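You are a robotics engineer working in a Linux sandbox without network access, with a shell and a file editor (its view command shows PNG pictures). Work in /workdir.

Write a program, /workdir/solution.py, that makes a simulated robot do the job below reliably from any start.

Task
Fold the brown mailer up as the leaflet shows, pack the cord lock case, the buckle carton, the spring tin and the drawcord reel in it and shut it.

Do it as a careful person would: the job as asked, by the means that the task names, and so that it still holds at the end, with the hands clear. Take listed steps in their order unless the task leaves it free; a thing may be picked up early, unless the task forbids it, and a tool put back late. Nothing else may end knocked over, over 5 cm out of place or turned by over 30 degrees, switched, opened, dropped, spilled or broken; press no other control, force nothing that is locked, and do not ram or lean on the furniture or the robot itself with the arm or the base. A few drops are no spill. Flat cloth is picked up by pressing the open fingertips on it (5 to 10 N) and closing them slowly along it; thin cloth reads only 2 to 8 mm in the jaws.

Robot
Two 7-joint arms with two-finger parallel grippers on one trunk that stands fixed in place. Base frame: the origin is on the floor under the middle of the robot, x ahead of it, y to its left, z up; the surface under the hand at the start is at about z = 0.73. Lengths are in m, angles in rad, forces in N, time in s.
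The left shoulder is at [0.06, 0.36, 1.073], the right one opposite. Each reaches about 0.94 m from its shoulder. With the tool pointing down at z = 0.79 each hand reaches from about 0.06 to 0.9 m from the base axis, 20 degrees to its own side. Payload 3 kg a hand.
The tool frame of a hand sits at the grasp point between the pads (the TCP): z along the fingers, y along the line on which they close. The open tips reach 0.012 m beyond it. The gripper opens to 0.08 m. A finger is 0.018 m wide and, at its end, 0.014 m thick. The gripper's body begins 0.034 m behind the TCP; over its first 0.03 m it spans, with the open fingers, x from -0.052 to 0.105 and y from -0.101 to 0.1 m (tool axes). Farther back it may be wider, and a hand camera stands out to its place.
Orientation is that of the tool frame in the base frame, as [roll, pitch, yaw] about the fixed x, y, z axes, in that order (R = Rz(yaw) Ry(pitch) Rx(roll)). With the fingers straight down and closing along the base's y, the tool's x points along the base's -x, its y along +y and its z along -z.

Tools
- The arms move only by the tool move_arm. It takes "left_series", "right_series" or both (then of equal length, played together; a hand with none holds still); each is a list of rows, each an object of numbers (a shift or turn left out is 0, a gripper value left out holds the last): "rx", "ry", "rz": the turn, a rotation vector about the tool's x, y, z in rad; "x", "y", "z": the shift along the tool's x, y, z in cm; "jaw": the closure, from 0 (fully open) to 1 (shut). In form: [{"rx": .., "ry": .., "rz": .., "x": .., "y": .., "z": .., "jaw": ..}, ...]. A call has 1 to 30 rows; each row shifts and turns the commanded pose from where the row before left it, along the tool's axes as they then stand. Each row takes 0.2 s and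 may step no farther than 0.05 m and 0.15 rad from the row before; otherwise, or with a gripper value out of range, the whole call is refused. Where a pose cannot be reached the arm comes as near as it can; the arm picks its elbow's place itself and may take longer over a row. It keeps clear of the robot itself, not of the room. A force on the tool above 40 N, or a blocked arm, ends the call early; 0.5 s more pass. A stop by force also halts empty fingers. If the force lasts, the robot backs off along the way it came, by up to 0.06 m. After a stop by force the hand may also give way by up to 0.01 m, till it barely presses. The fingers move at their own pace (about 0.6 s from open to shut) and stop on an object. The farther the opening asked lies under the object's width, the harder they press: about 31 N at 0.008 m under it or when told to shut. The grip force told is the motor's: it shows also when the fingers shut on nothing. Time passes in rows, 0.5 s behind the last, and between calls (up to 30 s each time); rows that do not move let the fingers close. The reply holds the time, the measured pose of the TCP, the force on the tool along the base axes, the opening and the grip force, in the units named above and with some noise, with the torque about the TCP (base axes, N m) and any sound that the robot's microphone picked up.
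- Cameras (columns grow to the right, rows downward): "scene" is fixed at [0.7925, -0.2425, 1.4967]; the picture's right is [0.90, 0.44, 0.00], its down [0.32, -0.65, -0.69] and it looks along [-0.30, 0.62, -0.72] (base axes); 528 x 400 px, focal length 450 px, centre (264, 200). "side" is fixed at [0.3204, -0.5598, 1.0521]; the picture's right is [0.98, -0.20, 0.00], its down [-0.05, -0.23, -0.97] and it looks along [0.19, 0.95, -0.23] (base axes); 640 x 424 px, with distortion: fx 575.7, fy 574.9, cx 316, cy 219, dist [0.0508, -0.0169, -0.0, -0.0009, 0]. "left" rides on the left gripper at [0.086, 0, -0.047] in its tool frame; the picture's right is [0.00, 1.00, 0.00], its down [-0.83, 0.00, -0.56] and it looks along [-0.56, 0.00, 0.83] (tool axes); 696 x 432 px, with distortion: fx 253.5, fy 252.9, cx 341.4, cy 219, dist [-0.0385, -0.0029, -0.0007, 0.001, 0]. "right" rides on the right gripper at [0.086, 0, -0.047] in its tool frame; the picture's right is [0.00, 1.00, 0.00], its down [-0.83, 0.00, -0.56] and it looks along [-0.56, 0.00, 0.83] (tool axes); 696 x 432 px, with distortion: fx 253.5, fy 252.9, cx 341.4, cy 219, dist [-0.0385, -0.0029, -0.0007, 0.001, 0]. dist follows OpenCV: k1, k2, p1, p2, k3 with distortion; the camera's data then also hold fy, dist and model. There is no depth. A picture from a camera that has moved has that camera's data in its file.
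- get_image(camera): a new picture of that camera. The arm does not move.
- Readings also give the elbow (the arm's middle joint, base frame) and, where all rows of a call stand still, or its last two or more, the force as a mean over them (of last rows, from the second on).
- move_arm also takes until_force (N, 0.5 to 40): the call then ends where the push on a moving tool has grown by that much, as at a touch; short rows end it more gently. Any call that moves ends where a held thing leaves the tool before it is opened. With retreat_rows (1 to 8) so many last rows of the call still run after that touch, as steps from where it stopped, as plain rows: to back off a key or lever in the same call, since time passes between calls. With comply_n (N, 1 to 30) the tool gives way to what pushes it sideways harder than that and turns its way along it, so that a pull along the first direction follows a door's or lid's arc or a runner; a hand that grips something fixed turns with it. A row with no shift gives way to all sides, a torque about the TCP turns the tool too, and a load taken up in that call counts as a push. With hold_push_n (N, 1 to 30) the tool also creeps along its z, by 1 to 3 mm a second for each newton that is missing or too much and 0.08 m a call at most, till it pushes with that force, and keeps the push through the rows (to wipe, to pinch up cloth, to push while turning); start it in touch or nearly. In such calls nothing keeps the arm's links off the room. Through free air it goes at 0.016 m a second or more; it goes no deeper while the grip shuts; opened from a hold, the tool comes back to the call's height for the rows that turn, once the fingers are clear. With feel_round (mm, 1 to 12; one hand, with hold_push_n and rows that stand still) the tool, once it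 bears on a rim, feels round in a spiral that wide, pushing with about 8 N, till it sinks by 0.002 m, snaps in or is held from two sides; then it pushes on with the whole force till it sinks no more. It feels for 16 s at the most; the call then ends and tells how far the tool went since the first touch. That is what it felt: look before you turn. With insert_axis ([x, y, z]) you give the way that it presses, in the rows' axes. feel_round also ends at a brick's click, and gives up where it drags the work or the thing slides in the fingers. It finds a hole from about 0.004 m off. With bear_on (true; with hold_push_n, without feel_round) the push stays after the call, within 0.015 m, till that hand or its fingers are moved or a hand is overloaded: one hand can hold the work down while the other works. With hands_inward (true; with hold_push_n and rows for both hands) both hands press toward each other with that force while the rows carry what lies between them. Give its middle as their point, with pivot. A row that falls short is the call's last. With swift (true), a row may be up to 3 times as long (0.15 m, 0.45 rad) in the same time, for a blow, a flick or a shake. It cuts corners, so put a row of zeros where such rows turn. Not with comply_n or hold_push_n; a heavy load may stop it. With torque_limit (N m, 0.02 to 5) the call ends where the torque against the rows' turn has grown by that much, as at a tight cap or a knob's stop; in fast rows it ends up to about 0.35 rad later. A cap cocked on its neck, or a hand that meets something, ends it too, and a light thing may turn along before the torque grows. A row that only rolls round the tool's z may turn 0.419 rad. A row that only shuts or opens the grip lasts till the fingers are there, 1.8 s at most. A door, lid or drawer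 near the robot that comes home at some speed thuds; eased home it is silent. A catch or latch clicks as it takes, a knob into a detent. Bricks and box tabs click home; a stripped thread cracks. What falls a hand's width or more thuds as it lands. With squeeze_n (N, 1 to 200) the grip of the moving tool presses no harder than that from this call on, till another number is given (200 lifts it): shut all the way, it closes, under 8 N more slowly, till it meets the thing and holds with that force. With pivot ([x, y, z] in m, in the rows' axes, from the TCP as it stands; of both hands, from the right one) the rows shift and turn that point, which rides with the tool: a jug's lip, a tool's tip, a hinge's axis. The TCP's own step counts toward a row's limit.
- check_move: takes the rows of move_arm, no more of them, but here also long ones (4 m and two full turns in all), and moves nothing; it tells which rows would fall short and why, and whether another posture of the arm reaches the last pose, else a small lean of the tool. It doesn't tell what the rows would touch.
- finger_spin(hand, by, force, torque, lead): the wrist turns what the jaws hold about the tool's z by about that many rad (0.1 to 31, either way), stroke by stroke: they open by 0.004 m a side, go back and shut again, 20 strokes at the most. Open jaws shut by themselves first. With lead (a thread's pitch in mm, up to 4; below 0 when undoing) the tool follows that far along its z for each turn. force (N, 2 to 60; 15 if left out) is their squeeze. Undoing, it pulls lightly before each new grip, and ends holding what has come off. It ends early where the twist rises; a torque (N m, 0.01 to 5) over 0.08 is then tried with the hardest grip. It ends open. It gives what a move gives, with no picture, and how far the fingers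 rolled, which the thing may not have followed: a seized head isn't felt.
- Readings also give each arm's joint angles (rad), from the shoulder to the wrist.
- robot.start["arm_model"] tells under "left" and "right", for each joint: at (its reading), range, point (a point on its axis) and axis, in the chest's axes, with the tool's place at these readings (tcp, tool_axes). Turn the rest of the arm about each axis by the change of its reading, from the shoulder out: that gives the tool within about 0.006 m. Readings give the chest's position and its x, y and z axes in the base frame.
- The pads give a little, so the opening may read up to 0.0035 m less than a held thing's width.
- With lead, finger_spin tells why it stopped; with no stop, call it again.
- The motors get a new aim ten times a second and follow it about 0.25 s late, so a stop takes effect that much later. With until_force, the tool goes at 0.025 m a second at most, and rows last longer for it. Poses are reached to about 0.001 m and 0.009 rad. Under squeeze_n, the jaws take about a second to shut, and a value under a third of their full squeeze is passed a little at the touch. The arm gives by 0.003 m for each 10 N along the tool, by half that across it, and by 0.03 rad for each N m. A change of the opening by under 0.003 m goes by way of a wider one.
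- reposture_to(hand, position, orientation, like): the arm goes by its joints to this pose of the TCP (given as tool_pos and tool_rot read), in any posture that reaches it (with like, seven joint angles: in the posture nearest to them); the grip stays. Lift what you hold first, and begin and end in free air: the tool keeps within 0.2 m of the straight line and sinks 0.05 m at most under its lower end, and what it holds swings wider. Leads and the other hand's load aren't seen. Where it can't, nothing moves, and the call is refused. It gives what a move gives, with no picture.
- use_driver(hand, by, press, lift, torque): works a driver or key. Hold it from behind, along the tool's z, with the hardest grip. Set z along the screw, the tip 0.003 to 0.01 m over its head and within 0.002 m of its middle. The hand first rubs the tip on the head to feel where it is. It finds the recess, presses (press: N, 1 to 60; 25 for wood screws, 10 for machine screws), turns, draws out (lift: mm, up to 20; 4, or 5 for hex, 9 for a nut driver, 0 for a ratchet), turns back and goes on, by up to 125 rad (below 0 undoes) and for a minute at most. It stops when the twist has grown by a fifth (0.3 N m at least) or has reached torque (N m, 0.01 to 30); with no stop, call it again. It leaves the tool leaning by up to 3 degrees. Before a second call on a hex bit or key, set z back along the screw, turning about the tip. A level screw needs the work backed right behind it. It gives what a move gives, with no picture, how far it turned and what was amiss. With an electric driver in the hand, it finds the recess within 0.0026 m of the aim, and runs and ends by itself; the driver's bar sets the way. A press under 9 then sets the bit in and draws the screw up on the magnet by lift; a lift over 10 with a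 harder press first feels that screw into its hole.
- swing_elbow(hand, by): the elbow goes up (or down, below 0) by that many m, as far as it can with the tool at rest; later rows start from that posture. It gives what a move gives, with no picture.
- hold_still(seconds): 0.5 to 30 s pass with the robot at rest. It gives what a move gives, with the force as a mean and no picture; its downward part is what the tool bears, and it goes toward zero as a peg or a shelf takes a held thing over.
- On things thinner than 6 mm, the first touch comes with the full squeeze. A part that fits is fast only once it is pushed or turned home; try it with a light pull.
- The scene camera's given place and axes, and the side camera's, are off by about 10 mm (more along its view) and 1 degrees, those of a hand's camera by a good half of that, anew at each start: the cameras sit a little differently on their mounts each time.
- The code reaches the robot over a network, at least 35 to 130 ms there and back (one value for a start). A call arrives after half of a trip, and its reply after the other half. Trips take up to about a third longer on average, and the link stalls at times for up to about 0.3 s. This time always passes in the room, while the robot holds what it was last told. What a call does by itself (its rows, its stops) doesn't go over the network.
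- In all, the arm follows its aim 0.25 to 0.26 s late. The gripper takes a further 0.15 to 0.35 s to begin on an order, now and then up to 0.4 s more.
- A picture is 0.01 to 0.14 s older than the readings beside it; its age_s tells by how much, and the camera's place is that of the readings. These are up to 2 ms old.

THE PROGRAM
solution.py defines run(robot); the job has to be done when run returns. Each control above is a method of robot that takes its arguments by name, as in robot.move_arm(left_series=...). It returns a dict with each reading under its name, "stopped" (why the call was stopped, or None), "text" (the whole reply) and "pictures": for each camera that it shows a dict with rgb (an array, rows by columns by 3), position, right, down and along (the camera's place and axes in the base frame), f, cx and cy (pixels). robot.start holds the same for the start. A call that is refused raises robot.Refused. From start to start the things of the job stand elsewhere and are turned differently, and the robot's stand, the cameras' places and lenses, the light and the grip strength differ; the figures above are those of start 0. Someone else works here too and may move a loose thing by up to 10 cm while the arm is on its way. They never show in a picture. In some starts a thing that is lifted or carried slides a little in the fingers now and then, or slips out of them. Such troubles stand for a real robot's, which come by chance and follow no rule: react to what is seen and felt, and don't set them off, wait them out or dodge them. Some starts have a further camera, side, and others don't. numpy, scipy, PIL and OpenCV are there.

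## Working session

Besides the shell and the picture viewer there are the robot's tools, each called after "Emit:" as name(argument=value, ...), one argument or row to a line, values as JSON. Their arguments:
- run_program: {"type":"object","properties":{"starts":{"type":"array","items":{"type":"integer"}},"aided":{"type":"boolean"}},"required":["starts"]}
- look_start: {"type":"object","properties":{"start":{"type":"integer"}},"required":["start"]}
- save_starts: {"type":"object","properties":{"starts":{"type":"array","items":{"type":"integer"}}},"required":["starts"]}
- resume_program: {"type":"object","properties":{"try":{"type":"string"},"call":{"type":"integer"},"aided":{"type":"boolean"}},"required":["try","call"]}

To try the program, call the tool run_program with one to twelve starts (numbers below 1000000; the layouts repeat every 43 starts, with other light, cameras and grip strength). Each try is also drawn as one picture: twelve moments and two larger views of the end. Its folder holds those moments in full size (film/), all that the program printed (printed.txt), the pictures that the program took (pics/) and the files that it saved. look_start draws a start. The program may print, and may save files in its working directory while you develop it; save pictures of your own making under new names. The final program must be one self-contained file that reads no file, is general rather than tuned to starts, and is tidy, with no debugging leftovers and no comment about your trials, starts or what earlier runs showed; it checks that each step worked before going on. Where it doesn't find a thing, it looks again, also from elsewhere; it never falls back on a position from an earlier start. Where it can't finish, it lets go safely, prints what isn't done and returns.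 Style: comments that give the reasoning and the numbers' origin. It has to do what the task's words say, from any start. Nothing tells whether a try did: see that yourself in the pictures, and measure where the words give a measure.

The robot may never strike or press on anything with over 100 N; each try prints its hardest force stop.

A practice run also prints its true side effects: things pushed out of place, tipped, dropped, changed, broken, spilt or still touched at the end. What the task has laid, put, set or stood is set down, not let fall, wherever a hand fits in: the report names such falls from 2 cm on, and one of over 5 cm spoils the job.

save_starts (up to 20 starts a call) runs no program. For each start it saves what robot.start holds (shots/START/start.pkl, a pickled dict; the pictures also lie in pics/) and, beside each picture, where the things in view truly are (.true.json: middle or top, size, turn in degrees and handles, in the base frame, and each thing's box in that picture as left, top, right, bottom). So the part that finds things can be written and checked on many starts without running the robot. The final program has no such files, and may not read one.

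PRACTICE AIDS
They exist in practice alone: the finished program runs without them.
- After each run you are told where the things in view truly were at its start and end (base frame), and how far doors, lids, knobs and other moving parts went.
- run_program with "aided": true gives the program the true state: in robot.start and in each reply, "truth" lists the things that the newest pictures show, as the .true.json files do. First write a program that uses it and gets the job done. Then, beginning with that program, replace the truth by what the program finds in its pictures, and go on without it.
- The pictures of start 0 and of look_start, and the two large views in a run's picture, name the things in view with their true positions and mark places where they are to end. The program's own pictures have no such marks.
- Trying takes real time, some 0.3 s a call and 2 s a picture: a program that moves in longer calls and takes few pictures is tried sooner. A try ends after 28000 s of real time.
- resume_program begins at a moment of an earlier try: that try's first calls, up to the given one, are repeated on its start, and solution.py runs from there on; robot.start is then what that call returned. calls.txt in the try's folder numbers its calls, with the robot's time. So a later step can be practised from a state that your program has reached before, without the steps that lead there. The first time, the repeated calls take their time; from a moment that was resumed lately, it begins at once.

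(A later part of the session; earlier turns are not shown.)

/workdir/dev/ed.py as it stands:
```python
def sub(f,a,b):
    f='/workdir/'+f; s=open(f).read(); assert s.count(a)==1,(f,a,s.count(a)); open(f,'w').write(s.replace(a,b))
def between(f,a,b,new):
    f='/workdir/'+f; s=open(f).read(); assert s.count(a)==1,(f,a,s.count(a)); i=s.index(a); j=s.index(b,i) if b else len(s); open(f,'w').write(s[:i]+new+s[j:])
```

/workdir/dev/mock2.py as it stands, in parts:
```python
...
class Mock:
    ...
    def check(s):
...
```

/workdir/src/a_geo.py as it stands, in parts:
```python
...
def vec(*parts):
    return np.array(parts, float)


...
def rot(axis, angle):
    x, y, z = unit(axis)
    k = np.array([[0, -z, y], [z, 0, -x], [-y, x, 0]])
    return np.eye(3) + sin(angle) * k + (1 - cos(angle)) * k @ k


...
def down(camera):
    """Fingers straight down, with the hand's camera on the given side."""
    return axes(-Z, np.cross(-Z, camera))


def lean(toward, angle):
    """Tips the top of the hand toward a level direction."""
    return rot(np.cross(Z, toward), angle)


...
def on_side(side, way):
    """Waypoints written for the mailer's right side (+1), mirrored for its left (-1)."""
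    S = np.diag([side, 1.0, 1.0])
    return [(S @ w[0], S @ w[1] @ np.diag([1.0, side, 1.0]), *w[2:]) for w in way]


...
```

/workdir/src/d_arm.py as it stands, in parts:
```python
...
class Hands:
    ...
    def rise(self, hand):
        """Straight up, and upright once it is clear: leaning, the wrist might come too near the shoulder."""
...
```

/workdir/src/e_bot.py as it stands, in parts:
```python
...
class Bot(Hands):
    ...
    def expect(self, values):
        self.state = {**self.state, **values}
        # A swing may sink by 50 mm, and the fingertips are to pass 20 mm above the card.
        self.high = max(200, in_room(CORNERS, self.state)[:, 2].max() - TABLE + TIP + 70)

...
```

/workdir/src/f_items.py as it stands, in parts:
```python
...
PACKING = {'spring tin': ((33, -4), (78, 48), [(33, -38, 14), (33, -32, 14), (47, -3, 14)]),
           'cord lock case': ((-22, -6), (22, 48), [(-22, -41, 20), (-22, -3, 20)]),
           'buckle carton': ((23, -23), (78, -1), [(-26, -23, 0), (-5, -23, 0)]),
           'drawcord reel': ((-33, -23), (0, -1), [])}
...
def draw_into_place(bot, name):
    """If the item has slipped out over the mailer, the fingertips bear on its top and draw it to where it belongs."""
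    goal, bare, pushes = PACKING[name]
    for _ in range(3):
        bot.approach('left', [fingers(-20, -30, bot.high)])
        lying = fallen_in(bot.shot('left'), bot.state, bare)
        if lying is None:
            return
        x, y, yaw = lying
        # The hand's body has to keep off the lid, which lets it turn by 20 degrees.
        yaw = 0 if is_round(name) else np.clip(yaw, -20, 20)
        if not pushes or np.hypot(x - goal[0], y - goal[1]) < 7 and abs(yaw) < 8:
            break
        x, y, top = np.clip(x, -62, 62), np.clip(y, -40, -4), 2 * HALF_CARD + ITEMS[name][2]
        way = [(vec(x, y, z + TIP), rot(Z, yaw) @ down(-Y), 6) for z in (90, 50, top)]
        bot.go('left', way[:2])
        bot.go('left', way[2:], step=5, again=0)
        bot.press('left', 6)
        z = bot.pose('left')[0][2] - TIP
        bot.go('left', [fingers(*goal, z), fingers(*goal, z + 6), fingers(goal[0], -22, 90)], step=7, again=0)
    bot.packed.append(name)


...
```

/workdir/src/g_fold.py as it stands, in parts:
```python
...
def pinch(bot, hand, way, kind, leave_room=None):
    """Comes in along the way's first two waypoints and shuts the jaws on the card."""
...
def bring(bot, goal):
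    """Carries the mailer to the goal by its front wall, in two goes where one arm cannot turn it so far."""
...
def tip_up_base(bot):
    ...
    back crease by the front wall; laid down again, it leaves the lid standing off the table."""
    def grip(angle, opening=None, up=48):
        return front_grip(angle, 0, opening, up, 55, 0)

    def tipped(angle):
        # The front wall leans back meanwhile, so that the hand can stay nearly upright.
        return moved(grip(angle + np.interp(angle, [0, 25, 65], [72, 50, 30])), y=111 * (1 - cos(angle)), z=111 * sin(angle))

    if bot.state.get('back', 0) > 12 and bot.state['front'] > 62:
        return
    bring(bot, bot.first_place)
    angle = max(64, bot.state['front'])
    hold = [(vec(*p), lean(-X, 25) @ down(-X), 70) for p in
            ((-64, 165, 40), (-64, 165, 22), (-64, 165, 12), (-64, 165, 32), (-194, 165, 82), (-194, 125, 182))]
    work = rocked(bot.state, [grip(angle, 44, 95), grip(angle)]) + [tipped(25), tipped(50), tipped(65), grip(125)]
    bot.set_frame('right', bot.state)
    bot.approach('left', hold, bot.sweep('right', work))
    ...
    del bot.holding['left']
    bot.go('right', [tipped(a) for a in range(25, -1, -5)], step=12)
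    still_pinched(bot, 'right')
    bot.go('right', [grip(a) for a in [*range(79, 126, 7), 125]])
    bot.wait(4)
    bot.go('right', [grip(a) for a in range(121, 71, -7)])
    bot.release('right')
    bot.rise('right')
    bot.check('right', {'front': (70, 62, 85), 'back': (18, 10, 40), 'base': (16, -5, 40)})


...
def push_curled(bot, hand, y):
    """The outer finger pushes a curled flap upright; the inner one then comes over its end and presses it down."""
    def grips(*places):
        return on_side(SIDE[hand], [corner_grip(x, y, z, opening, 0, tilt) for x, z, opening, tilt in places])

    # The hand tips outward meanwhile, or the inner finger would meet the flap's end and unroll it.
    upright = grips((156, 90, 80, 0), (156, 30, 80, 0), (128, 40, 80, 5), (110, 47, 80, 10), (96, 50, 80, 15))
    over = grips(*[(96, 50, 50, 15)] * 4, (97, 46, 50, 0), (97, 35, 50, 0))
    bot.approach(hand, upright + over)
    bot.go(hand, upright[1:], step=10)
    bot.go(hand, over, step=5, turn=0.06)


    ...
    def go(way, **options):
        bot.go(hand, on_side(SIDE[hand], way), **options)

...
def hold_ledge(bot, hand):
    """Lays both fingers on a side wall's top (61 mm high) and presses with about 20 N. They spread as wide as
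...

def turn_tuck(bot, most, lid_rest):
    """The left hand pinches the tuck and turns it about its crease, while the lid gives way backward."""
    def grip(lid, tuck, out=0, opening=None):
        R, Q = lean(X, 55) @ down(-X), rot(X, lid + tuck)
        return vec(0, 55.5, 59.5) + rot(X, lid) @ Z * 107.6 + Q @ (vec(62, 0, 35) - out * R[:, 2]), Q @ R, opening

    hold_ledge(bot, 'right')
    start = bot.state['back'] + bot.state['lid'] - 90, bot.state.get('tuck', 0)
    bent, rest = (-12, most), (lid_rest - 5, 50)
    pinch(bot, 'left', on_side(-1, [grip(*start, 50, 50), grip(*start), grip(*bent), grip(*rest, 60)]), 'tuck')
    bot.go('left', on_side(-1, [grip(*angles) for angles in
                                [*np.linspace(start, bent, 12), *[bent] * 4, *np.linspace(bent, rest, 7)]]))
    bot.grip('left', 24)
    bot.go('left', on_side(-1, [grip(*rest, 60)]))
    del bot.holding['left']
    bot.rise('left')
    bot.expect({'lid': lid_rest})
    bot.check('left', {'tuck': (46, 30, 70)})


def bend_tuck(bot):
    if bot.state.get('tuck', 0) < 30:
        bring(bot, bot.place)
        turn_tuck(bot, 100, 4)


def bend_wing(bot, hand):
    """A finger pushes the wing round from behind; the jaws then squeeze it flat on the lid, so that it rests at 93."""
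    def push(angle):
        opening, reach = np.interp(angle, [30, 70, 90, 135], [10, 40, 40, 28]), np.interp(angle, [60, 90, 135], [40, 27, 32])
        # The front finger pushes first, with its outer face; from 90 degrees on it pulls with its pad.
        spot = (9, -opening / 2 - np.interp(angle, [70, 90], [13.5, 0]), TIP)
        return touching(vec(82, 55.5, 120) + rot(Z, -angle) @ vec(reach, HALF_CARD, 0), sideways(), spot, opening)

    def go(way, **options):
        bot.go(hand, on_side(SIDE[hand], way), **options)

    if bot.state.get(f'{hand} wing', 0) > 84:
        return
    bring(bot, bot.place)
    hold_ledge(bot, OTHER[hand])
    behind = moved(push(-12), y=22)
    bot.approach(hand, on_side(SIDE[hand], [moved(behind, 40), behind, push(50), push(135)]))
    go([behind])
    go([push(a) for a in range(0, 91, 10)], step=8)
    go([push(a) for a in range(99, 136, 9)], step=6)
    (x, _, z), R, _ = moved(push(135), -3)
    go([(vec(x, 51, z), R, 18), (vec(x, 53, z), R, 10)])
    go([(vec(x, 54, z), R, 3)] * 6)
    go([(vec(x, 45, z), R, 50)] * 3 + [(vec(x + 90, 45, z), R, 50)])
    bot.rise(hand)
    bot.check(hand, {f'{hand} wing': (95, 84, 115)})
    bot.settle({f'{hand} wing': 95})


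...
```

```bash
cd /workdir; cat src/e_bot.py; cat src/a_geo.py; cat dev/mkinj.py; cat dev/build.sh
```

```text
# ---------------------------------------------------------------- hands and eyes together

ROOM = {'x': 0, 'y': 0, 'yaw': 0}  # the base frame, as a frame of work
FITS = 0.6  # a right fit has at least this share of the mailer's outline on an edge in the picture


def distance(a, b):
    return np.hypot(a['x'] - b['x'], a['y'] - b['y'])


def near(a, b, reach, turn):
    return distance(a, b) < reach and abs(wrap(a['yaw'] - b['yaw'])) < turn


def fit_mailer(shots, state, loose, doubt):
    """The state that fits the shots, and how well. The loose creases may be 5 degrees off, those in doubt more."""
    spread = {**dict.fromkeys(loose, 5), 'x': 12, 'y': 12, 'yaw': 4, **doubt}
    fit = fine_fit(shots, state, spread)
    if doubt or fit[1] < 0.8:
        # A wall that leans toward the camera looks much like one that leans away, so the state that is
        # expected stands unless another fits clearly better.
        other = fine_fit(shots, rough_fit(shots, state, {k: v / 2 for k, v in spread.items()}, 3)[0], spread)
        if other[1] > fit[1] + 0.03 or overlap(shots, other[0]) > overlap(shots, fit[0]) + 60:
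            fit = other
    if fit[1] < FITS:
        # Someone may have moved it by 100 mm.
        shifts = range(-120, 121, 30)
        starts = [{**state, 'x': state['x'] + x, 'y': state['y'] + y, 'yaw': state['yaw'] + yaw}
                  for x in shifts for y in shifts for yaw in range(-45, 46, 15)]
        for start in sorted(starts, key=lambda start: -overlap(shots, start))[:3]:
            start = rough_fit(shots, start, {'x': 16, 'y': 16, 'yaw': 8}, 3)[0]
            fit = max(fit, fine_fit(shots, rough_fit(shots, start, spread, 3)[0], spread), key=lambda fit: fit[1])
    return fit


class Bot(Hands):
    """Keeps track of the mailer, the items and what each hand holds."""

    def __init__(self, robot):
        super().__init__(robot)
        self.mount = {hand: np.zeros(6) for hand in OTHER}
        self.state, self.items, self.holding, self.packed = None, {}, {}, []
        self.settled = set()  # creases that are held in place or hidden, and so no longer looked for
        self.first_place = self.place = None
        self.leeway = 20  # how far the mailer may lie from its place of work

    def shot(self, hand, picture=None):
        picture = picture or self.robot.get_image(camera=hand)['pictures'][hand]
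        (p, R), half = self.measured(hand), self.width(hand) / 2
        fingers = [(p + R @ vec(0, side * (half + y), z), radius)
                   for side in (-1, 1) for y, z, radius in ((7, 3, 19), (10, -14, 21), (14, -30, 24))]
        centres, radii = self.balls(OTHER[hand])
        return Shot(picture, self.mount[hand], fingers + list(zip(centres[0], radii)))

    def expect(self, values):
        self.state = {**self.state, **values}
        # A swing may sink by 50 mm, and the fingertips are to pass 20 mm above the card.
        self.high = max(200, in_room(CORNERS, self.state)[:, 2].max() - TABLE + TIP + 70)

    def settle(self, angles):
        self.expect(angles)
        self.settled.update(angles)

    def loose(self):
        return [name for name in self.state if name in PANELS and name not in self.settled]

    def look(self, hands, doubt=None):
        """Finds the mailer anew with these hands' cameras; their frames of work follow it."""
        state, share = fit_mailer([self.shot(hand) for hand in hands], self.state, self.loose(), doubt or {})
        if share < FITS:
            raise Trouble('the mailer does not look as it should')
        self.expect(state)
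        for hand in hands:
            self.set_frame(hand, state)

    def check(self, hand, creases):
        """Looks whether the creases rest as they should; each comes with its usual, least and greatest angle."""
        self.expect({name: angles[0] for name, angles in creases.items()})
        self.look([hand], {name: 30 for name in creases})
        for name, (_, least, greatest) in creases.items():
            if not least < self.state[name] < greatest:
                raise Trouble(f'the {name} stands at {self.state[name]:.0f} degrees')

    def clear_for(self, hand, way):
        """Parks the other hand if it is idle and in the way."""
        other = OTHER[hand]
        if other not in self.holding and self.plan(hand, way, self.balls(other))[1] > self.plan(hand, way)[1] + 1:
            self.park(other, self.sweep(hand, way))

    def approach(self, hand, way, leave_room=None):
        """Takes the hand to the way's start, with a last look from above it."""
        self.release(hand)
        self.set_frame(hand, self.state)
        self.clear_for(hand, way)
        self.swing(hand, way, leave_room)
        before = self.state
        self.look([hand])
        if not near(before, self.state, 20, 6):
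            raise Trouble('the mailer has moved')
        self.go(hand, way[:1])

    def park(self, hand, leave_room=None):
        """Draws the hand back to its own side."""
        self.release(hand)
        self.set_frame(hand, ROOM)
        y = min(480, self.room.wall - 150) if hand == 'left' else -380
        ways = [[(vec(x, y, z), down(camera))] for x, z, camera in ((320, 380, -X), (330, 560, -X), (640, 420, -X))]
        others = self.balls(OTHER[hand])
        self.swing(hand, min(ways, key=lambda way: self.plan(hand, way, others, leave_room)[1]), leave_room)

    def release(self, hand):
        """Takes the push off a held wall, opens and backs off along the fingers."""
        if self.holding.pop(hand, None):
            p, R = self.pose(hand)
            p, opening = p + 5 * Z, min(80, max(50, self.width(hand) + 14))
            self.go(hand, [(p, R, opening)] * 4 + [backed_off((p, R))], step=25)

    def let_go(self):
        """Frees both hands, whatever they were at."""
        for hand in OTHER:
            try:
                if self.pose(hand)[0][2] < self.high - 1:
                    self.holding[hand] = 'something'
                self.release(hand)
                self.rise(hand)
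            except (Trouble, self.robot.Refused):
                self.take_aim(OTHER)

    def look_from_both_sides(self):
        for hand in OTHER:
            self.set_frame(hand, self.place)
            way = on_side(SIDE[hand], [(vec(200, -10, 310), down(X))])
            self.clear_for(hand, way)
            self.swing(hand, way)
        self.look(OTHER, dict.fromkeys(self.loose(), 30))

    # ---- the items

    def table_area(self):
        return self.room.edge, 950, self.place['y'] - 150, self.room.wall

    def spot(self, name, shots, area):
        """Notes the item's place, if any of the shots shows it."""
        found = [find_item(name, shot, self.room, self.state, area) for shot in shots]
        found = [item for item in found if item]
        if found:
            self.items[name] = max(found, key=lambda item: item['score'])
        return bool(found)

    def search(self, name):
        """Looks for the item from one place after another."""
        self.release('left')
        self.set_frame('left', ROOM)
        x, y = self.room.edge, self.room.wall
        for place, camera in (((x + 130, y - 200), -X), ((x + 300, y - 130), Y), ((x + 300, y - 300), -Y),
                              ((x + 130, y - 450), -X)):
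            way = [(vec(*place, 310), down(camera))]
            self.clear_for('left', way)
            self.swing('left', way)
            if self.spot(name, [self.shot('left')], self.table_area()):
                return
        raise Trouble(f'the {name} is nowhere to be seen')


def survey(bot):
    """Finds the blank, the room and the items, and sets the hand cameras right.

    A camera's offset on its mount turns with the hand, so views from opposite sides tell it.
    """
    shots = [bot.shot(hand) for hand in OTHER]
    blank = find_blank(shots)
    if blank is None:
        raise Trouble('no blank in sight')
    bot.room = Room(shots, blank)
    middle = vec(blank['x'] - 54 * sin(blank['yaw']), blank['y'] + 54 * cos(blank['yaw']), 0)
    middle = np.minimum(middle, vec(min(510, bot.room.foot(middle[1]) - 200), 130, 0))  # within both arms' reach
    for hand, offset, camera in (('right', vec(0, 60, 310), Y), ('right', vec(0, -90, 220), -Y),
                                 ('right', vec(-30, -300, 310), -Y), ('left', vec(0, 90, 220), Y),
                                 ('left', vec(0, -10, 310), -Y)):
        bot.set_frame(hand, ROOM)
        bot.swing(hand, [(middle + offset, down(camera))])
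        shots.append(bot.shot(hand))
    bot.swing('left', [(vec(bot.room.edge + 150, bot.room.wall - 210, 310), down(-X))])
    shots.append(bot.shot('left'))
    blank, share = find_blank(shots[2:]) or blank, 0
    for _ in range(2):
        blank, share = fine_fit(shots, blank, {'x': 50, 'y': 50, 'yaw': 20}, list(bot.mount.values()))
    if share < 0.75:
        for mount in bot.mount.values():
            mount[:] = 0
        raise Trouble('the views of the blank do not agree')
    bot.state, bot.room = blank, Room(shots, blank)
    # The mailer is worked on with its lid away from the robot, 520 mm from the wall: that leaves the left arm
    # and the items their room. The arms have most play 490 mm ahead. Lying flat it needs 335 mm to the leaflet.
    y = bot.room.wall - 520
    foot = bot.room.foot(y + vec(-130, -60, 0, 60, 130)).min()
    x = min(max(490, bot.room.edge + 135), foot - 200)
    bot.place = {'x': x, 'y': y, 'yaw': -90}
    bot.first_place = {**bot.place, 'x': min(max(420, bot.room.edge + 35), foot - 335)}
    for name in ITEMS:
        if not bot.spot(name, [shots[0], shots[-1]], bot.table_area()):
            bot.search(name)
import re

import cv2
import numpy as np
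from scipy.spatial.transform import Rotation

# ---------------------------------------------------------------- geometry
# Lengths are in mm and angles in degrees; only the robot's calls use m and rad.
# A pose is (position, rotation matrix); a waypoint may add the jaws' opening.

X, Y, Z = np.eye(3)
TABLE = 730.0


class Trouble(Exception):
    """A step's check failed; the step is let go of and tried again."""


class OutOfReach(Trouble):
    """No posture follows the way; it may help to set the mailer more exactly in its place."""


def vec(*parts):
    return np.array(parts, float)


def sin(angle):
    return np.sin(np.radians(angle))


def cos(angle):
    return np.cos(np.radians(angle))


def wrap(angle):
    return (angle + 180) % 360 - 180


def unit(v):
    return np.asarray(v, float) / np.linalg.norm(v)


def rot(axis, angle):
    x, y, z = unit(axis)
    k = np.array([[0, -z, y], [z, 0, -x], [-y, x, 0]])
    return np.eye(3) + sin(angle) * k + (1 - cos(angle)) * k @ k


def axes(along, closing):
    """Tool axes from the way the fingers point and the line on which they close."""
    z = unit(along)
    y = unit(closing - z * (closing @ z))
    return np.column_stack([np.cross(y, z), y, z])


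def down(camera):
    """Fingers straight down, with the hand's camera on the given side."""
    return axes(-Z, np.cross(-Z, camera))


def lean(toward, angle):
    """Tips the top of the hand toward a level direction."""
    return rot(np.cross(Z, toward), angle)


def upright(R):
    """R, turned the shortest way till the fingers point down, but by 45 degrees at most."""
    axis = np.cross(R[:, 2], -Z)
    size = np.linalg.norm(axis)
    return R if size < 1e-6 else rot(axis, min(45, np.degrees(np.arctan2(size, -R[2, 2])))) @ R


def between(a, b, step, turn, least=1):
    """Evenly spaced poses after a, up to b, at most step mm and turn rad apart."""
    (p, R), (q, Q) = a[:2], b[:2]
    spin = Rotation.from_matrix(R.T @ Q).as_rotvec()
    n = max(least, int(np.ceil(max(np.linalg.norm(q - p) / step, np.linalg.norm(spin) / turn) - 1e-6)))
    return [(p + (q - p) * i / n, R @ Rotation.from_rotvec(spin * i / n).as_matrix()) for i in range(1, n + 1)]


def moved(waypoint, x=0, y=0, z=0):
    return (waypoint[0] + vec(x, y, z), *waypoint[1:])


def backed_off(waypoint):
    """60 mm back along the fingers, and a little higher."""
    p, R = waypoint[:2]
    return p + 10 * Z - 60 * R[:, 2], R


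def on_side(side, way):
    """Waypoints written for the mailer's right side (+1), mirrored for its left (-1)."""
    S = np.diag([side, 1.0, 1.0])
    return [(S @ w[0], S @ w[1] @ np.diag([1.0, side, 1.0]), *w[2:]) for w in way]


def touching(point, R, spot, opening=None):
    """The waypoint at which the hand's own `spot` (tool axes) lies at `point`."""
    return point - R @ vec(*spot), R, opening


def gap(balls, others):
    """The least distance to the other balls, for each set of balls; balls are (centres, radii)."""
    (centres, radii), (places, sizes) = balls, others
    places = places.reshape(-1, 3)
    squares = (centres ** 2).sum(2)[:, :, None] + (places ** 2).sum(1) - 2 * centres @ places.T
    return (np.sqrt(np.maximum(squares, 0)) - radii[:, None] - np.resize(sizes, len(places))).min((1, 2))


# ---------------------------------------------------------------- the mailer
# Mailer frame: origin under the middle of the base, x along the base's long side,
# y toward the lid. The outline was measured in pictures of the flat blank; the card
# is 3 mm thick and its creases lie in its middle plane.

HALF_CARD = 1.5


def both_halves(half):
    return half + [(-x, y) for x, y in reversed(half)]


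def panel_table():
    """name: (panel it hangs on, way out from its crease, crease's distance, flat outline)."""
    panels = {
        'base': (None, -Y, -55.5, both_halves([(93.4, -55.5), (93.4, 55.5)])),
        'front': ('base', -Y, 55.5, both_halves([(0, -102.5), (8, -106), (11, -113), (90, -113), (90, -55.5)])),
        'back': ('base', Y, 55.5, both_halves([(90, 55.5), (90, 113.5)])),
        'lid': ('back', Y, 113.5, both_halves([(82, 113.5), (82, 221.1)])),
        'tuck': ('lid', Y, 221.1, both_halves([(76.7, 221.1), (76.7, 253), (73, 263), (65, 270.5), (55, 272.5)])),
    }
    ear = [(90, 58.5), (140, 58.5), (140, 96), (116, 110), (90, 110.7)]
    inner = [(158.1, 52.3), (213, 49.7), (213, 42), (216, 37), (216, 21), (213, 15)]
    wing = [(82, 115), (100, 124), (110, 133), (120, 146), (130, 163), (130, 197.5), (82, 214.7)]
    for name, s in (('left', -1), ('right', 1)):
        for part, parent, crease, outline in (
                ('front ear', 'front', 90, [(x, -y) for x, y in ear]),
                ('back ear', 'back', 90, ear),
                ('outer wall', 'base', 93.4, [(93.4, -56.5), (151.3, -56.5), (151.3, 56.5), (93.4, 56.5)]),
                ('wall top', name + ' outer wall', 151.3, [(151.3, -53), (158.1, -53), (158.1, 53), (151.3, 53)]),
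                ('inner wall', name + ' wall top', 158.1, inner + [(x, -y) for x, y in reversed(inner)]),
                ('wing', 'lid', 82, wing)):
            panels[f'{name} {part}'] = (parent, s * X, crease, [(s * x, y) for x, y in outline])
    return panels


PANELS = panel_table()


def placed(state):
    """Each panel's rotation and shift from the flat blank to the base frame.

    A state holds the mailer's 'x', 'y' and 'yaw', and the angle of each crease that is bent.
    The base's own angle is how far the lid's weight has rocked it back, about the back crease.
    """
    frames = {None: (rot(Z, state['yaw']), vec(state['x'], state['y'], TABLE))}
    for name, (parent, out, crease, _) in PANELS.items():
        R, t = frames[parent]
        if state.get(name):
            bend, hinge = rot(np.cross(out, Z), state[name]), crease * out + HALF_CARD * Z
            R, t = R @ bend, t + R @ (hinge - bend @ hinge)
        frames[name] = R, t
    del frames[None]
    return frames


def panel_points(spacing=None):
    """Each panel's corners, or points along its edges, on both faces of the card."""
    points = {}
    for name, (*_, outline) in PANELS.items():
        a = np.array(outline, float)
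        if spacing:
            edges = zip(a, np.roll(a, -1, 0))
            a = np.array([p + (q - p) * (i + 0.5) / n for p, q in edges
                          for n in [int(np.linalg.norm(q - p) / spacing)] for i in range(n)])
        points[name] = np.vstack([np.c_[a, np.full(len(a), z)] for z in (0, 2 * HALF_CARD)])
    return points


def in_room(points, state):
    """Points given for each panel, as one array in the base frame."""
    return np.vstack([points[name] @ R.T + t for name, (R, t) in placed(state).items()])
import sys,json
from data import *
plan=eval(sys.argv[1]); pos={}
for n in range(43):
    st,T,m=load(n); pos[n]=(round(m['x']),round(m['y']),round(m['yaw']))
open('x_inj.py','w').write(f'''
POS={pos}
PLAN={plan}
INJ={{}}
_survey=survey
def survey2(bot):
    _survey(bot); s=bot.state
    n=min(POS,key=lambda n:np.hypot(POS[n][0]-s['x'],POS[n][1]-s['y'])+abs(wrap(POS[n][2]-s['yaw']))); INJ.update(PLAN.get(n,{{}})); dbg('[0] layout',n,INJ)
STEPS[0]=(STEPS[0][0],survey2)
_seat=seat_wall
def seat_wall(bot,hand,y):
    if INJ.pop(hand,None):
        bot.go(hand,on_side(SIDE[hand],[straddle(*p,y) for p in ((52,33,45),(57,28,40),(62,24,35),(67,22,30))]),step=4)
        bot.go(hand,on_side(SIDE[hand],[straddle(50,24,60,y)]*3+[straddle(50,80,60,y)]),step=10)
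        raise Trouble('INJECTED curl')
    _seat(bot,hand,y)
_put=put_in
def put_in(bot,name,x,y):
    if name not in INJ: return _put(bot,name,x,y)
    go=bot.go
    def cut(hand,way,**kw):
        if sys._getframe(1).f_code.co_name=='put_in' and len(way)==6:
            xd=INJ.pop(name); go(hand,way[:4]+[fingers(xd,-22,85)],step=35); go(hand,[fingers(xd,-22,85,80)]*3); raise Trouble('INJECTED drop')
        return go(hand,way,**kw)
    bot.go=cut
    try: _put(bot,name,x,y)
    finally: del bot.go
_fallen=fallen_in
def fallen_in(*a):
    r=_fallen(*a); dbg('[0] fallen_in',r and np.round(r)); return r
''')
#!/bin/bash
# [SLOW="{'expr':(chunk,[cams])}"] build.sh final | LAST AID ATTEMPTS [run step]
cd /workdir
if [ "$1" = final ]; then cat src/[a-z]_*.py > solution.py; else
python3 - "$@" <<'P'
import sys,glob,os,pickle
a=sys.argv[1:]; t=open('dev/tail.py').read()
for k,v in dict(LAST=a[0],AID=a[1],ATTEMPTS=a[2],RESUME=repr((a[3],int(a[4]))) if len(a)>3 else 'None',SLOW=os.environ.get('SLOW','{}'),EXTRA=open(os.environ['EXTRA']).read() if 'EXTRA' in os.environ else '').items(): t=t.replace(f'__{k}__',v)
open('solution.py','w').write(''.join(open(f).read() for f in sorted(glob.glob('src/[a-z]_*.py')))+t)
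if len(a)>3:
    L=pickle.load(open(f'runs/{a[3]}/log.pkl','rb')); n=len(open(f'runs/{a[3]}/calls.txt').read().strip().split('\n'))
    last=int([l for l in open(f'runs/{a[3]}/dbg.txt') if '=== end' in l][-1].split(']')[0][1:]); n=int(open(f'runs/{a[3]}/calls.txt').read().strip().split('\n')[-1].split()[0])
    print('resume at call',n-last+L['marks'][int(a[4])]['n'])
P
fi
python3 -m py_compile solution.py
```

```bash
cd /workdir/dev; cat > e1.py <<'E'
from ed import *
F='src/f_items.py'; G='src/g_fold.py'
sub(F,'''    """If the item has slipped out over the mailer, the fingertips bear on its top and draw it to where it belongs."""
    goal, bare, pushes = PACKING[name]
    for _ in range(3):
''','''    """If the item has slipped out over the mailer, it may lie in the next one's way or lean on a wall. The
    fingertips bear on its top and draw it to where it belongs; another look tells whether it has followed."""
    goal, bare, _ = PACKING[name]
    for attempt in range(3):
''')
sub(F,"        if not pushes or np.hypot(x - goal[0], y - goal[1]) < 7 and abs(yaw) < 8:","        if attempt and np.hypot(x - goal[0], y - goal[1]) < 7 and abs(yaw) < 8:")
sub(G,'''    upright = grips((156, 90, 80, 0), (156, 30, 80, 0), (128, 40, 80, 5), (110, 47, 80, 10), (96, 50, 80, 15))
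    over = grips(*[(96, 50, 50, 15)] * 4, (97, 46, 50, 0), (97, 35, 50, 0))
''','''    upright = grips((156, 90, 80, 0), (156, 30, 80, 0), (128, 40, 80, 10), (110, 47, 80, 24), (97, 50, 80, 35))
    over = grips(*[(96, 50, 56, 35)] * 4, (96, 49, 54, 18), (97, 46, 50, 0), (97, 35, 50, 0))
''')
sub(G,"(95, 84, 115)","(95, 84, 180)")
sub(G,"{'front': (70, 62, 85),","{'front': (70, 60, 85),")
sub(G,"bot.state.get('back', 0) > 12 and bot.state['front'] > 62","bot.state.get('back', 0) > 12 and bot.state['front'] > 60")
between(G,"def turn_tuck(bot, most, lid_rest):","def bend_wing(bot, hand):",'''def bend_tuck(bot):
    """The left hand pinches the tuck and turns it about its crease, while the lid gives way backward."""
    def grip(lid, tuck, out=0, opening=None):
        R, Q = lean(X, 55) @ down(-X), rot(X, lid + tuck)
        return vec(0, 55.5, 59.5) + rot(X, lid) @ Z * 107.6 + Q @ (vec(62, 0, 35) - out * R[:, 2]), Q @ R, opening

    if bot.state.get('tuck', 0) > 30:
        return
    bring(bot, bot.place)
    hold_ledge(bot, 'right')
    start = bot.state['back'] + bot.state['lid'] - 90, bot.state.get('tuck', 0)
    bent, rest = (-12, 100), (-1, 50)
    pinch(bot, 'left', on_side(-1, [grip(*start, 50, 50), grip(*start), grip(*bent), grip(*rest, 60)]), 'tuck')
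    bot.go('left', on_side(-1, [grip(*angles) for angles in
                                [*np.linspace(start, bent, 12), *[bent] * 4, *np.linspace(bent, rest, 7)]]))
    bot.grip('left', 24)
    bot.go('left', on_side(-1, [grip(*rest, 60)]))
    del bot.holding['left']
    bot.rise('left')
    bot.expect({'lid': 4})
    bot.check('left', {'tuck': (46, 30, 70)})


''')
E
cat ed.py; python3 e1.py; grep -n "def bend_wing" -B3 -A2 ../src/g_fold.py; cat tail.py; cat mock2.py | head -120
```

```text
def sub(f,a,b):
    f='/workdir/'+f; s=open(f).read(); assert s.count(a)==1,(f,a,s.count(a)); open(f,'w').write(s.replace(a,b))
def between(f,a,b,new):
    f='/workdir/'+f; s=open(f).read(); assert s.count(a)==1,(f,a,s.count(a)); i=s.index(a); j=s.index(b,i) if b else len(s); open(f,'w').write(s[:i]+new+s[j:])
620-    bot.check('left', {'tuck': (46, 30, 70)})
621-
622-
623:def bend_wing(bot, hand):
624-    """A finger pushes the wing round from behind; the jaws then squeeze it flat on the lid, so that it rests at 93."""
625-    def push(angle):


# ================= DEV ONLY =================
import pickle, time, json, os, sys, linecache
SLOW = __SLOW__
np.set_printoptions(precision=1, suppress=True, linewidth=200)
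LAST = __LAST__
RESUME = __RESUME__
AID = __AID__
TN = {'front wall': 'front', 'back wall': 'back', 'tuck flap': 'tuck', 'left lid wing': 'left wing', 'right lid wing': 'right wing'}
AB = {'base': 'R', 'front': 'F', 'back': 'B', 'lid': 'L', 'tuck': 'T'}
for s_ in ('left', 'right'):
    for a_, b_ in (('outer wall', 'O'), ('wall top', 'P'), ('inner wall', 'I'), ('front ear', 'fe'), ('back ear', 'be'), ('wing', 'W')): AB[s_ + ' ' + a_] = s_[0] + b_
DBG = []
def dbg(*a): DBG.append(' '.join(map(str, a)))
_print = print
print = dbg
class Count:
    def __init__(s, robot): s._r = robot; s.n = 0; s.Refused = robot.Refused; s.start = robot.start; s.T = {}; s.fresh = set(); s.note(robot.start); s.clock = 0
    def note(s, r):
        t = r.get('truth') or []; t = t['things'] if isinstance(t, dict) else t
        s.T.update({x['name']: x for x in t}); s.fresh = {x['name'] for x in t}; s.clock = float((re.search(r'(?:clock|time)\D{0,4}([\d.]+)', r.get('text', '')) or [0, s.__dict__.get('clock', 0)])[1])
    def __getattr__(s, name):
        def call(**kw):
            s.n += 1; r = getattr(s._r, name)(**kw); s.note(r)
            notes = [l for l in r['text'].split('\n') if l and not l.startswith(('clock', 'left_', 'right_', 'chest', 'left joints allow', 'right joints allow', 'stopped', 'stops so far', 'picture'))]
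            if notes and name != 'get_image': dbg(f'[{s.n}] NOTE', notes)
            if r.get('stopped'): dbg(f'[{s.n}] STOP', r['stopped'][:150])
            return r
        return call
    def true(s):
        m = s.T.get('brown mailer')
        if not m: return None
        st = {'x': m['centre'][0] * 1000, 'y': m['centre'][1] * 1000, 'yaw': m['yaw'], 'base': m['tilt']}
        for n, t in s.T.items():
            k = TN.get(n[13:], n[13:])
            if 'now' in t and k in AB: st[k] = t['now']
        return st
_Bot = Bot
class Bot(_Bot):
    def say(s, *a): dbg(f'[{s.robot.n}]', *a)
    def angles(s, hand):
        t = s.robot.true()
        if not t: return ''
        m = s.robot.T['brown mailer']; R, o = s.frame[hand]; d = R.T @ (np.array(m['centre']) * 1000 - o)
        return ' '.join(f"{AB[k]}={v:.0f}{'' if any(TN.get(n[13:], n[13:]) == k for n in s.robot.fresh) else '?'}" for k, v in t.items() if k in AB and k != 'base' and abs(v) > 2.5) + f" M({d[0]:.0f},{d[1]:.0f},{d[2]:.0f}) y{wrap(m['yaw'] - np.degrees(np.arctan2(R[1, 0], R[0, 0]))):.0f} t{m['tilt']}"
    def together(s, ways, *a, **kw):
        f = sys._getframe(1)
        while f.f_code.co_name in ('go', 'grip', 'shift', 'rise', 'together'): f = f.f_back
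        src = linecache.getline('solution.py', f.f_lineno).strip(); n = len(next(iter(ways.values())))
        for key, (chunk, cams) in SLOW.items():
            if not kw.pop('whole', 0) and n > chunk and eval(key, {'fn': f.f_code.co_name, 'src': src, 'n': n, **f.f_locals}):
                for i in range(0, n, chunk):
                    s.together({h: w[i:i + chunk] for h, w in ways.items()}, *a, **kw)
                    for c in cams: s.robot.get_image(camera=c); s.say("      pic", s.angles("left"))
                return
        try: super().together(ways, *a, **kw)
        finally:
            for h in ways: s.say('   ', f'{f.f_code.co_name}:{f.f_lineno}', h[0], np.round(s.pose(h)[0]).astype(int), 'e', s.short(h), 'F', s.force(h), 'w', round(s.width(h), 1), '|', s.angles(h), 'q', np.array2string(s.joints(h)[0], precision=2))
    def swing(s, hand, way, leave_room=None):
        s.lastplan = None
        try: super().swing(hand, way, leave_room)
        except Exception: s.say('   swing FAILED', hand, s.lastplan and s.lastplan[1], s.joints(hand)); raise
        q, c = s.lastplan
        s.say('   swing', hand[0], f'cost {c:.1f}', q[0], '' if np.abs(q[0] - s.joints(hand)[0]).max() < 0.15 else f'DIFFERS {s.joints(hand)[0]}')
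    def plan(s, *a):
        s.lastplan = super().plan(*a); return s.lastplan
    def shot(s, hand, picture=None):
        picture = s.robot.get_image(camera=hand)['pictures'][hand]
        s.taken.append(dict(n=s.robot.n, hand=hand, reply={k: v for k, v in s.reply.items() if k.startswith(('left', 'right'))}, true=s.robot.true(), things={k: v for k, v in s.robot.T.items() if k in ITEMS}))
        return super().shot(hand, picture)
    def report(s, t, share, prior, doubt, hands):
        e = {k: wrap(s.state.get(k, 0) - t.get(k, 0)) if k not in 'xy' else s.state[k] - t[k] for k in s.state}
        d = rot(Z, -t['yaw']) @ vec(e['x'], e['y'], 0)
        s.say('LOOK', ''.join(h[0] for h in hands), f"{share:.2f} err({d[0]:.1f},{d[1]:.1f}) {e['yaw']:.1f}", ' '.join(f'{AB[k]}{s.state[k]:.0f}({e[k]:+.0f})' for k in e if k in AB and (abs(e[k]) > 2.5 or k in doubt)))
        return e, d
    def look(s, hands, doubt=None):
        prior = dict(s.state); t0 = time.time(); fail = None
        try: super().look(hands, doubt)
        except Trouble as e: fail = e
        t = s.robot.true(); s.looks.append(dict(n=s.robot.n, count=len(hands), prior=prior, doubt=doubt or {}, got=dict(s.state), share=SHARE[0]))
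        if t:
            e, d = s.report(t, SHARE[0], prior, doubt or {}, hands)
            if AID and (fail or np.abs(d).max() > 4 or abs(e['yaw']) > 2.5 or any(abs(e[k]) > 12 and not ('ear' in k and min(s.state[k], t.get(k, 0)) > 55) for k in (doubt or {}))):
                s.say('!!! AIDED', fail); fail = None; s.expect({k: v for k, v in t.items() if k in 'x y yaw' or k in (doubt or {})})
                for h in hands: s.set_frame(h, s.state)
        else: s.say('LOOK', f'{SHARE[0]:.2f}', {AB.get(k, k): round(v) for k, v in s.state.items()})
        if fail: raise fail
    def spot(s, name, shots, area):
        ok = super().spot(name, shots, area); t = s.robot.T.get(name)
        if ok and t: i = s.items[name]; s.say('SPOT', name, f"({i['x']:.0f},{i['y']:.0f}) err({i['x'] - t['centre'][0] * 1000:.1f},{i['y'] - t['centre'][1] * 1000:.1f}) {0 if is_round(name) else wrap(2 * (i['yaw'] - t['yaw'])) / 2:.0f} score {i['score']:.2f}")
        else: s.say('SPOT', name, ok and s.items[name])
        return ok
SHARE = [0]; _fit = fit_mailer
def fit_mailer(*a):
    r = _fit(*a); SHARE[0] = r[1]; return r
KEEP = ('shunned', 'came_from', 'aim', 'frame', 'room', 'high', 'mount', 'state', 'items', 'holding', 'packed', 'settled', 'first_place', 'place')
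def run(robot):
    t0 = time.time(); r = Count(robot); first = 0
    if RESUME:
        log = pickle.load(open(f'/workdir/runs/{RESUME[0]}/log.pkl', 'rb')); first = RESUME[1]
        r.start = {**robot.start, **log['model']}
    bot = Bot(r); bot.taken = []; bot.looks = []; marks = {}
    if RESUME:
        m = log['marks'][first]; room = Room.__new__(Room); room.__dict__ = m['room']; m['room'] = room; r.T = {**m.pop('T'), **r.T}; m.pop('n'); bot.__dict__.update(m)
    try:
        for number, (name, step) in list(enumerate(STEPS))[first:LAST + 1]:
            bot.say(f'=== {number} {name} t={r.clock:.0f} real {time.time() - t0:.0f}')
            if number: marks[number] = pickle.loads(pickle.dumps({**{k: getattr(bot, k) for k in KEEP}, 'room': bot.room.__dict__, 'T': r.T, 'n': r.n}))
            if not achieve(bot, name, step): print('Not done:', name); break
            if number == 0:
                bot.say('room', bot.room.edge, bot.room.wall, bot.room.foot(bot.place['y']), bot.first_place, bot.place, bot.mount)
                if r.true(): bot.report(r.true(), 0, {}, {}, '')
        else:
            if LAST + 1 < len(STEPS): marks[LAST + 1] = pickle.loads(pickle.dumps({**{k: getattr(bot, k) for k in KEEP}, 'room': bot.room.__dict__, 'T': r.T, 'n': r.n}))
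    finally:
        bot.say(f'=== end t={r.clock:.0f} real {time.time() - t0:.0f}', bot.angles('left'))
        open('dbg.txt', 'w').write('\n'.join(DBG) + '\n'); _print(DBG[-1][:60])
        pickle.dump(dict(marks=marks, taken=bot.taken, looks=bot.looks, mount=bot.mount, model={k: r.start[k] for k in ('arm_model', 'chest position', 'chest axes')}), open('log.pkl', 'wb'))
ATTEMPTS = __ATTEMPTS__

__EXTRA__
"""kinematics-only check of src/ over the layouts: mock2.py [-v] starts..."""
import sys,glob,time,os
os.environ['OMP_NUM_THREADS']=os.environ['OPENBLAS_NUM_THREADS']='1'
from data import *
exec(compile(''.join(open(f).read() for f in sorted(glob.glob('/workdir/src/[a-z]_*.py'))),'/workdir/solution.py','exec'))
cv2.setNumThreads(1)
np.set_printoptions(precision=1,suppress=True,linewidth=200)
VERB='-v' in sys.argv
class Mock:
    class Refused(Exception): pass
    def __init__(s,n):
        s.st,s.T,s.m=load(n); st=s.st; s.arm={h:Arm(st['arm_model'][h],st['chest position'],st['chest axes']) for h in OTHER}
        s.q={h:np.array([st[h+'_joint angles']]) for h in OTHER}; s.w={h:.08 for h in OTHER}; s.t=0; s.cmd={h:[x[0] for x in s.arm[h].forward(s.q[h])[:2]] for h in OTHER}
        s.start=dict(st,**s.reply()); s.reset(); s.bot=None
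    def reset(s): s.near={}; s.g=s.c=999; s.cost=0; s.slack=9; s.jump=0; s.swung=0; s.ring=(999,)
    def reply(s):
        r=dict(stopped=None,text='click click',clock=s.t)
        for h,a in s.arm.items():
            p,R,_,_=a.forward(s.q[h]); r.update({h+'_tool_pos':p[0]/1000,h+'_tool_rot':Rotation.from_matrix(R[0]).as_euler('xyz'),h+'_ft_force':[0,0,30],h+'_width':s.w[h],h+'_joint angles':s.q[h][0]})
        return r
    def check(s):
        B={h:s.arm[h].balls(s.q[h]) for h in OTHER}; g=gap(B['left'],B['right'])[0]; c=min(s.bot.room.clearance(some(b,0,-3))[0] for b in B.values())
        s.g=min(s.g,g); s.c=min(s.c,c); s.slack=min(s.slack,*[np.minimum(s.q[h]-a.low,a.high-s.q[h]).min() for h,a in s.arm.items()])
        b=B['right']; d=b[0][0]-vec(s.bot.room.edge+175,s.bot.room.wall-815,TABLE+40); d=np.hypot(np.maximum(0,np.hypot(d[:,0],d[:,1])-50),np.maximum(0,d[:,2]))-b[1]; d[-2:]=999
        if d.min()<s.ring[0]:
            f=sys._getframe(1)
            while f.f_code.co_name in('go','grip','shift','rise','together','move_arm','reposture_to','swing','approach'): f=f.f_back
            s.ring=(round(d.min()),int(d.argmin())-16,f.f_code.co_name)
        if os.environ.get('LOW') and s.bot.place:
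            f=sys._getframe(1)
            while f.f_code.co_name in('go','grip','shift','rise','together','move_arm','reposture_to','swing','approach','pinch'): f=f.f_back
            for h in OTHER:
                p,R,_,_=s.arm[h].forward(s.q[h]); p=p[0]; R=R[0]; w=s.w[h]*500
                P=np.array([(x,sd*(w+y),z) for x in(-9,9) for sd in(-1,1) for y,z in((0,12),(13.5,12),(17,-10),(25,-30))])@R.T+p; r_=np.zeros(len(P))
                P=np.vstack([P,HAND[:-3,:3]@R.T+p]); r_=np.r_[r_,HAND[:-3,3]]; k=P[:,2]-r_<TABLE+(25 if os.environ['LOW']=='1' else 45)
                pl=s.bot.first_place if s.step<5 else s.bot.place
                for q_,rr in zip(P[k],r_[k]):
                    d=q_[:2]-(pl['x'],pl['y'])
                    if (d[1]+rr>150 if os.environ['LOW']=='1' else d[1]-rr<-215): s.low.setdefault((s.step,f.f_code.co_name,h[0],int(rr)),[]).append(d)
        if VERB and min(g,c)<12:
            f=sys._getframe(1)
            while f.f_code.co_name in('go','grip','shift','rise','together','move_arm','reposture_to','swing','approach'): f=f.f_back
            key=(f.f_code.co_name,f.f_lineno,'arm' if g<c else 'room'); b=B['left']; wl=s.bot.room.wall-b[0][0,:,1]-b[1]
            D=np.linalg.norm(B['left'][0][0][:,None]-B['right'][0][0],axis=2)-b[1][:,None]-b[1]
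            if min(g,c)<s.near.get(key,(12,))[0]: s.near[key]=(round(min(g,c)),tuple(map(int,np.unravel_index(D.argmin(),D.shape))) if g<c else ('wall',int(wl.argmin()),round(wl.min())),s.q['left'][0],s.q['right'][0])
    def move_arm(s,left_series=None,right_series=None,**kw):
        S={h:x for h,x in(('left',left_series),('right',right_series)) if x}
        for i in range(max(map(len,S.values()))):
            for h,x in S.items():
                row=x[i]; p,R=s.cmd[h]; d=np.array([row.get(c,0) for c in'xyz'])*10; rv=[row.get('r'+c,0) for c in'xyz']
                assert np.linalg.norm(d)<=50 and np.linalg.norm(rv)<=.15
                s.cmd[h]=p+R@d,R@Rotation.from_rotvec(rv).as_matrix(); q,_=s.arm[h].solve(s.q[h],*s.cmd[h],10); s.jump=max(s.jump,np.abs(q-s.q[h]).max()); s.q[h]=q
                if 'jaw' in row: s.w[h]=.08*(1-row['jaw'])
            s.t+=.2; s.check()
        s.t+=.6; return s.reply()
    def reposture_to(s,hand,position,orientation,like):
        s.cmd[hand]=np.array(position)*1000,Rotation.from_euler('xyz',orientation).as_matrix(); q0=s.q[hand]; q1,_=s.arm[hand].solve(np.array([like]),*s.cmd[hand],10)
        for u in np.linspace(0,1,12): s.q[hand]=q0+(q1-q0)*u; s.check()
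        s.t+=3; s.cost=max(s.cost,s.bot.lastcost); return s.reply()
    def swing_elbow(s,hand,by):
        a=s.arm[hand]; s.swung+=1; h=lambda q:a.forward(q)[2][0,3,2]; h0=h(s.q[hand])
        for _ in range(60):
            c=[a.solve(s.q[hand]+d*vec(.02,0,-.02,0,0,0,0),*s.cmd[hand],10)[0] for d in(1,-1)]; q=max(c,key=h)
            if h(q)<=h(s.q[hand]) or h(q)>h0+by*1000: break
            s.q[hand]=q
        return s.reply()
    def hold_still(s,seconds): s.t+=seconds; return s.reply()
_Bot=Bot
class Bot(_Bot):
    def plan(s,*a): r=super().plan(*a); s.lastcost=r[1]; return r
    def swing(s,hand,way,leave_room=None):
        if VERB:
            s.rise(hand); others=s.balls(OTHER[hand]); q,c=_Bot.plan(s,hand,way,others,leave_room)
            if c>9 and q is not None:
                a=s.arm[hand]; b=a.balls(q); f=sys._getframe(1)
                while f.f_code.co_name in('approach','pinch'): f=f.f_back
                D=np.linalg.norm(b[0][:,:,None]-others[0][0],axis=3)-b[1][:,None]-others[1]; sl=np.minimum(q-a.low,a.high-q)
                print('      swing',f.f_code.co_name,hand,f'{c:.0f} n{len(q)} slack {sl.min():.2f}@',*np.unravel_index(sl.argmin(),sl.shape),f'q6 {np.abs(q[:,5]).min():.2f} jump {np.abs(np.diff(q,axis=0)).max():.2f} own {a.own_clearance(b).min():.0f}@{a.own_clearance(b).argmin()} room {s.room.clearance(b).min():.0f}@{s.room.clearance(b).argmin()} gap {D.min():.0f}@',*np.unravel_index(D.argmin(),D.shape),q[0],q[len(q)//2])
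        super().swing(hand,way,leave_room)
    def shot(s,hand,picture=None): return super().shot(hand,s.robot.st['pictures'][hand]) if s.robot.t==0 else s.first[hand]
    def look(s,hands,doubt=None):
        for h in hands: s.set_frame(h,s.state)
    def spot(s,name,shots,area):
        if name not in s.items: t=s.robot.T[name]; s.items[name]=dict(x=t['centre'][0]*1000,y=t['centre'][1]*1000,yaw=0 if is_round(name) else t['yaw'])
        return True
    def width(s,hand):
        f=sys._getframe(1); return f.f_locals['grasp'][1] if 'grasp' in f.f_locals else 9.4 if f.f_code.co_name=='seat_wall' else super().width(hand)
still_pinched=lambda *a:None
_shift=shift_item
def shift_item(bot,name,swept): bot.shifts+=name[0]; return _shift(bot,name,swept)
for n in [int(a) for a in sys.argv[1:] if a!='-v']:
    r=Mock(n); bot=r.bot=Bot(r); bot.first={h:bot.shot(h) for h in OTHER}; bot.shifts=''; r.low={}
    find_blank=lambda shots:r.m; fine_fit=lambda *a:(r.m,1); o=''; t0=time.time()
    for i,(name,step) in enumerate(STEPS[:int(os.environ.get('LAST',99))+1]):
        (i==8 and bot.expect({'left outer wall':30})); r.reset(); r.step=i; t=r.t; c=time.time()
        if os.environ.get('FROM') and i==int(os.environ['FROM'].split(':')[1]):
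            import pickle; m=pickle.load(open(f"/workdir/runs/{os.environ['FROM'].split(':')[0]}/log.pkl",'rb'))['marks'][i]; bot.room.__dict__=m['room']
            for k in('state','items','place','first_place','high'): setattr(bot,k,m[k])
            print(bot.state)
        try: step(bot)
        except Trouble as e:
            o+=f' !!{i} {e}'
            if VERB: print(bot.items,bot.room.wall,bot.room.edge); import traceback; print([(f.name,f.lineno) for f in traceback.extract_tb(e.__traceback__)],r.q)
            break
        for k,v in r.near.items(): print('     ',k,v)
        if VERB: print(i,name,f'sim {r.t-t:.0f} cpu {time.time()-c:.1f} cost {r.cost:.1f} gap {r.g:.0f} room {r.c:.0f} slack {r.slack:.2f} jump {r.jump:.2f}')
        bad=(f'c{r.cost:.0f}'*int(r.cost>10)+f'g{r.g:.0f}'*int(r.g<12)+f'r{r.c:.0f}'*int(r.c<5 and i>0)+f's{r.slack:.2f}'*int(r.slack<.03)+f'j{r.jump:.1f}'*int(r.jump>.6)+f'E{r.swung}'*int(r.swung>0)+f'RING{r.ring}'*int(r.ring[0]<8))
        if bad: o+=f' {i}:{bad}'
    bot.place=bot.place or ROOM; bot.first_place=bot.first_place or ROOM; print(n,f"X{bot.first_place['x']:.0f}/{bot.place['x']:.0f} Y{bot.place['y']:.0f} sim {r.t:.0f} cpu {time.time()-t0:.0f} [{bot.shifts}]",getattr(bot,'info',''),o,flush=True)
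    for k,v in r.low.items():
        if k[1] not in('pick','shift_item','put_in'): v=np.array(v); print('    ',k,v.min(0).round(),v.max(0).round())
```

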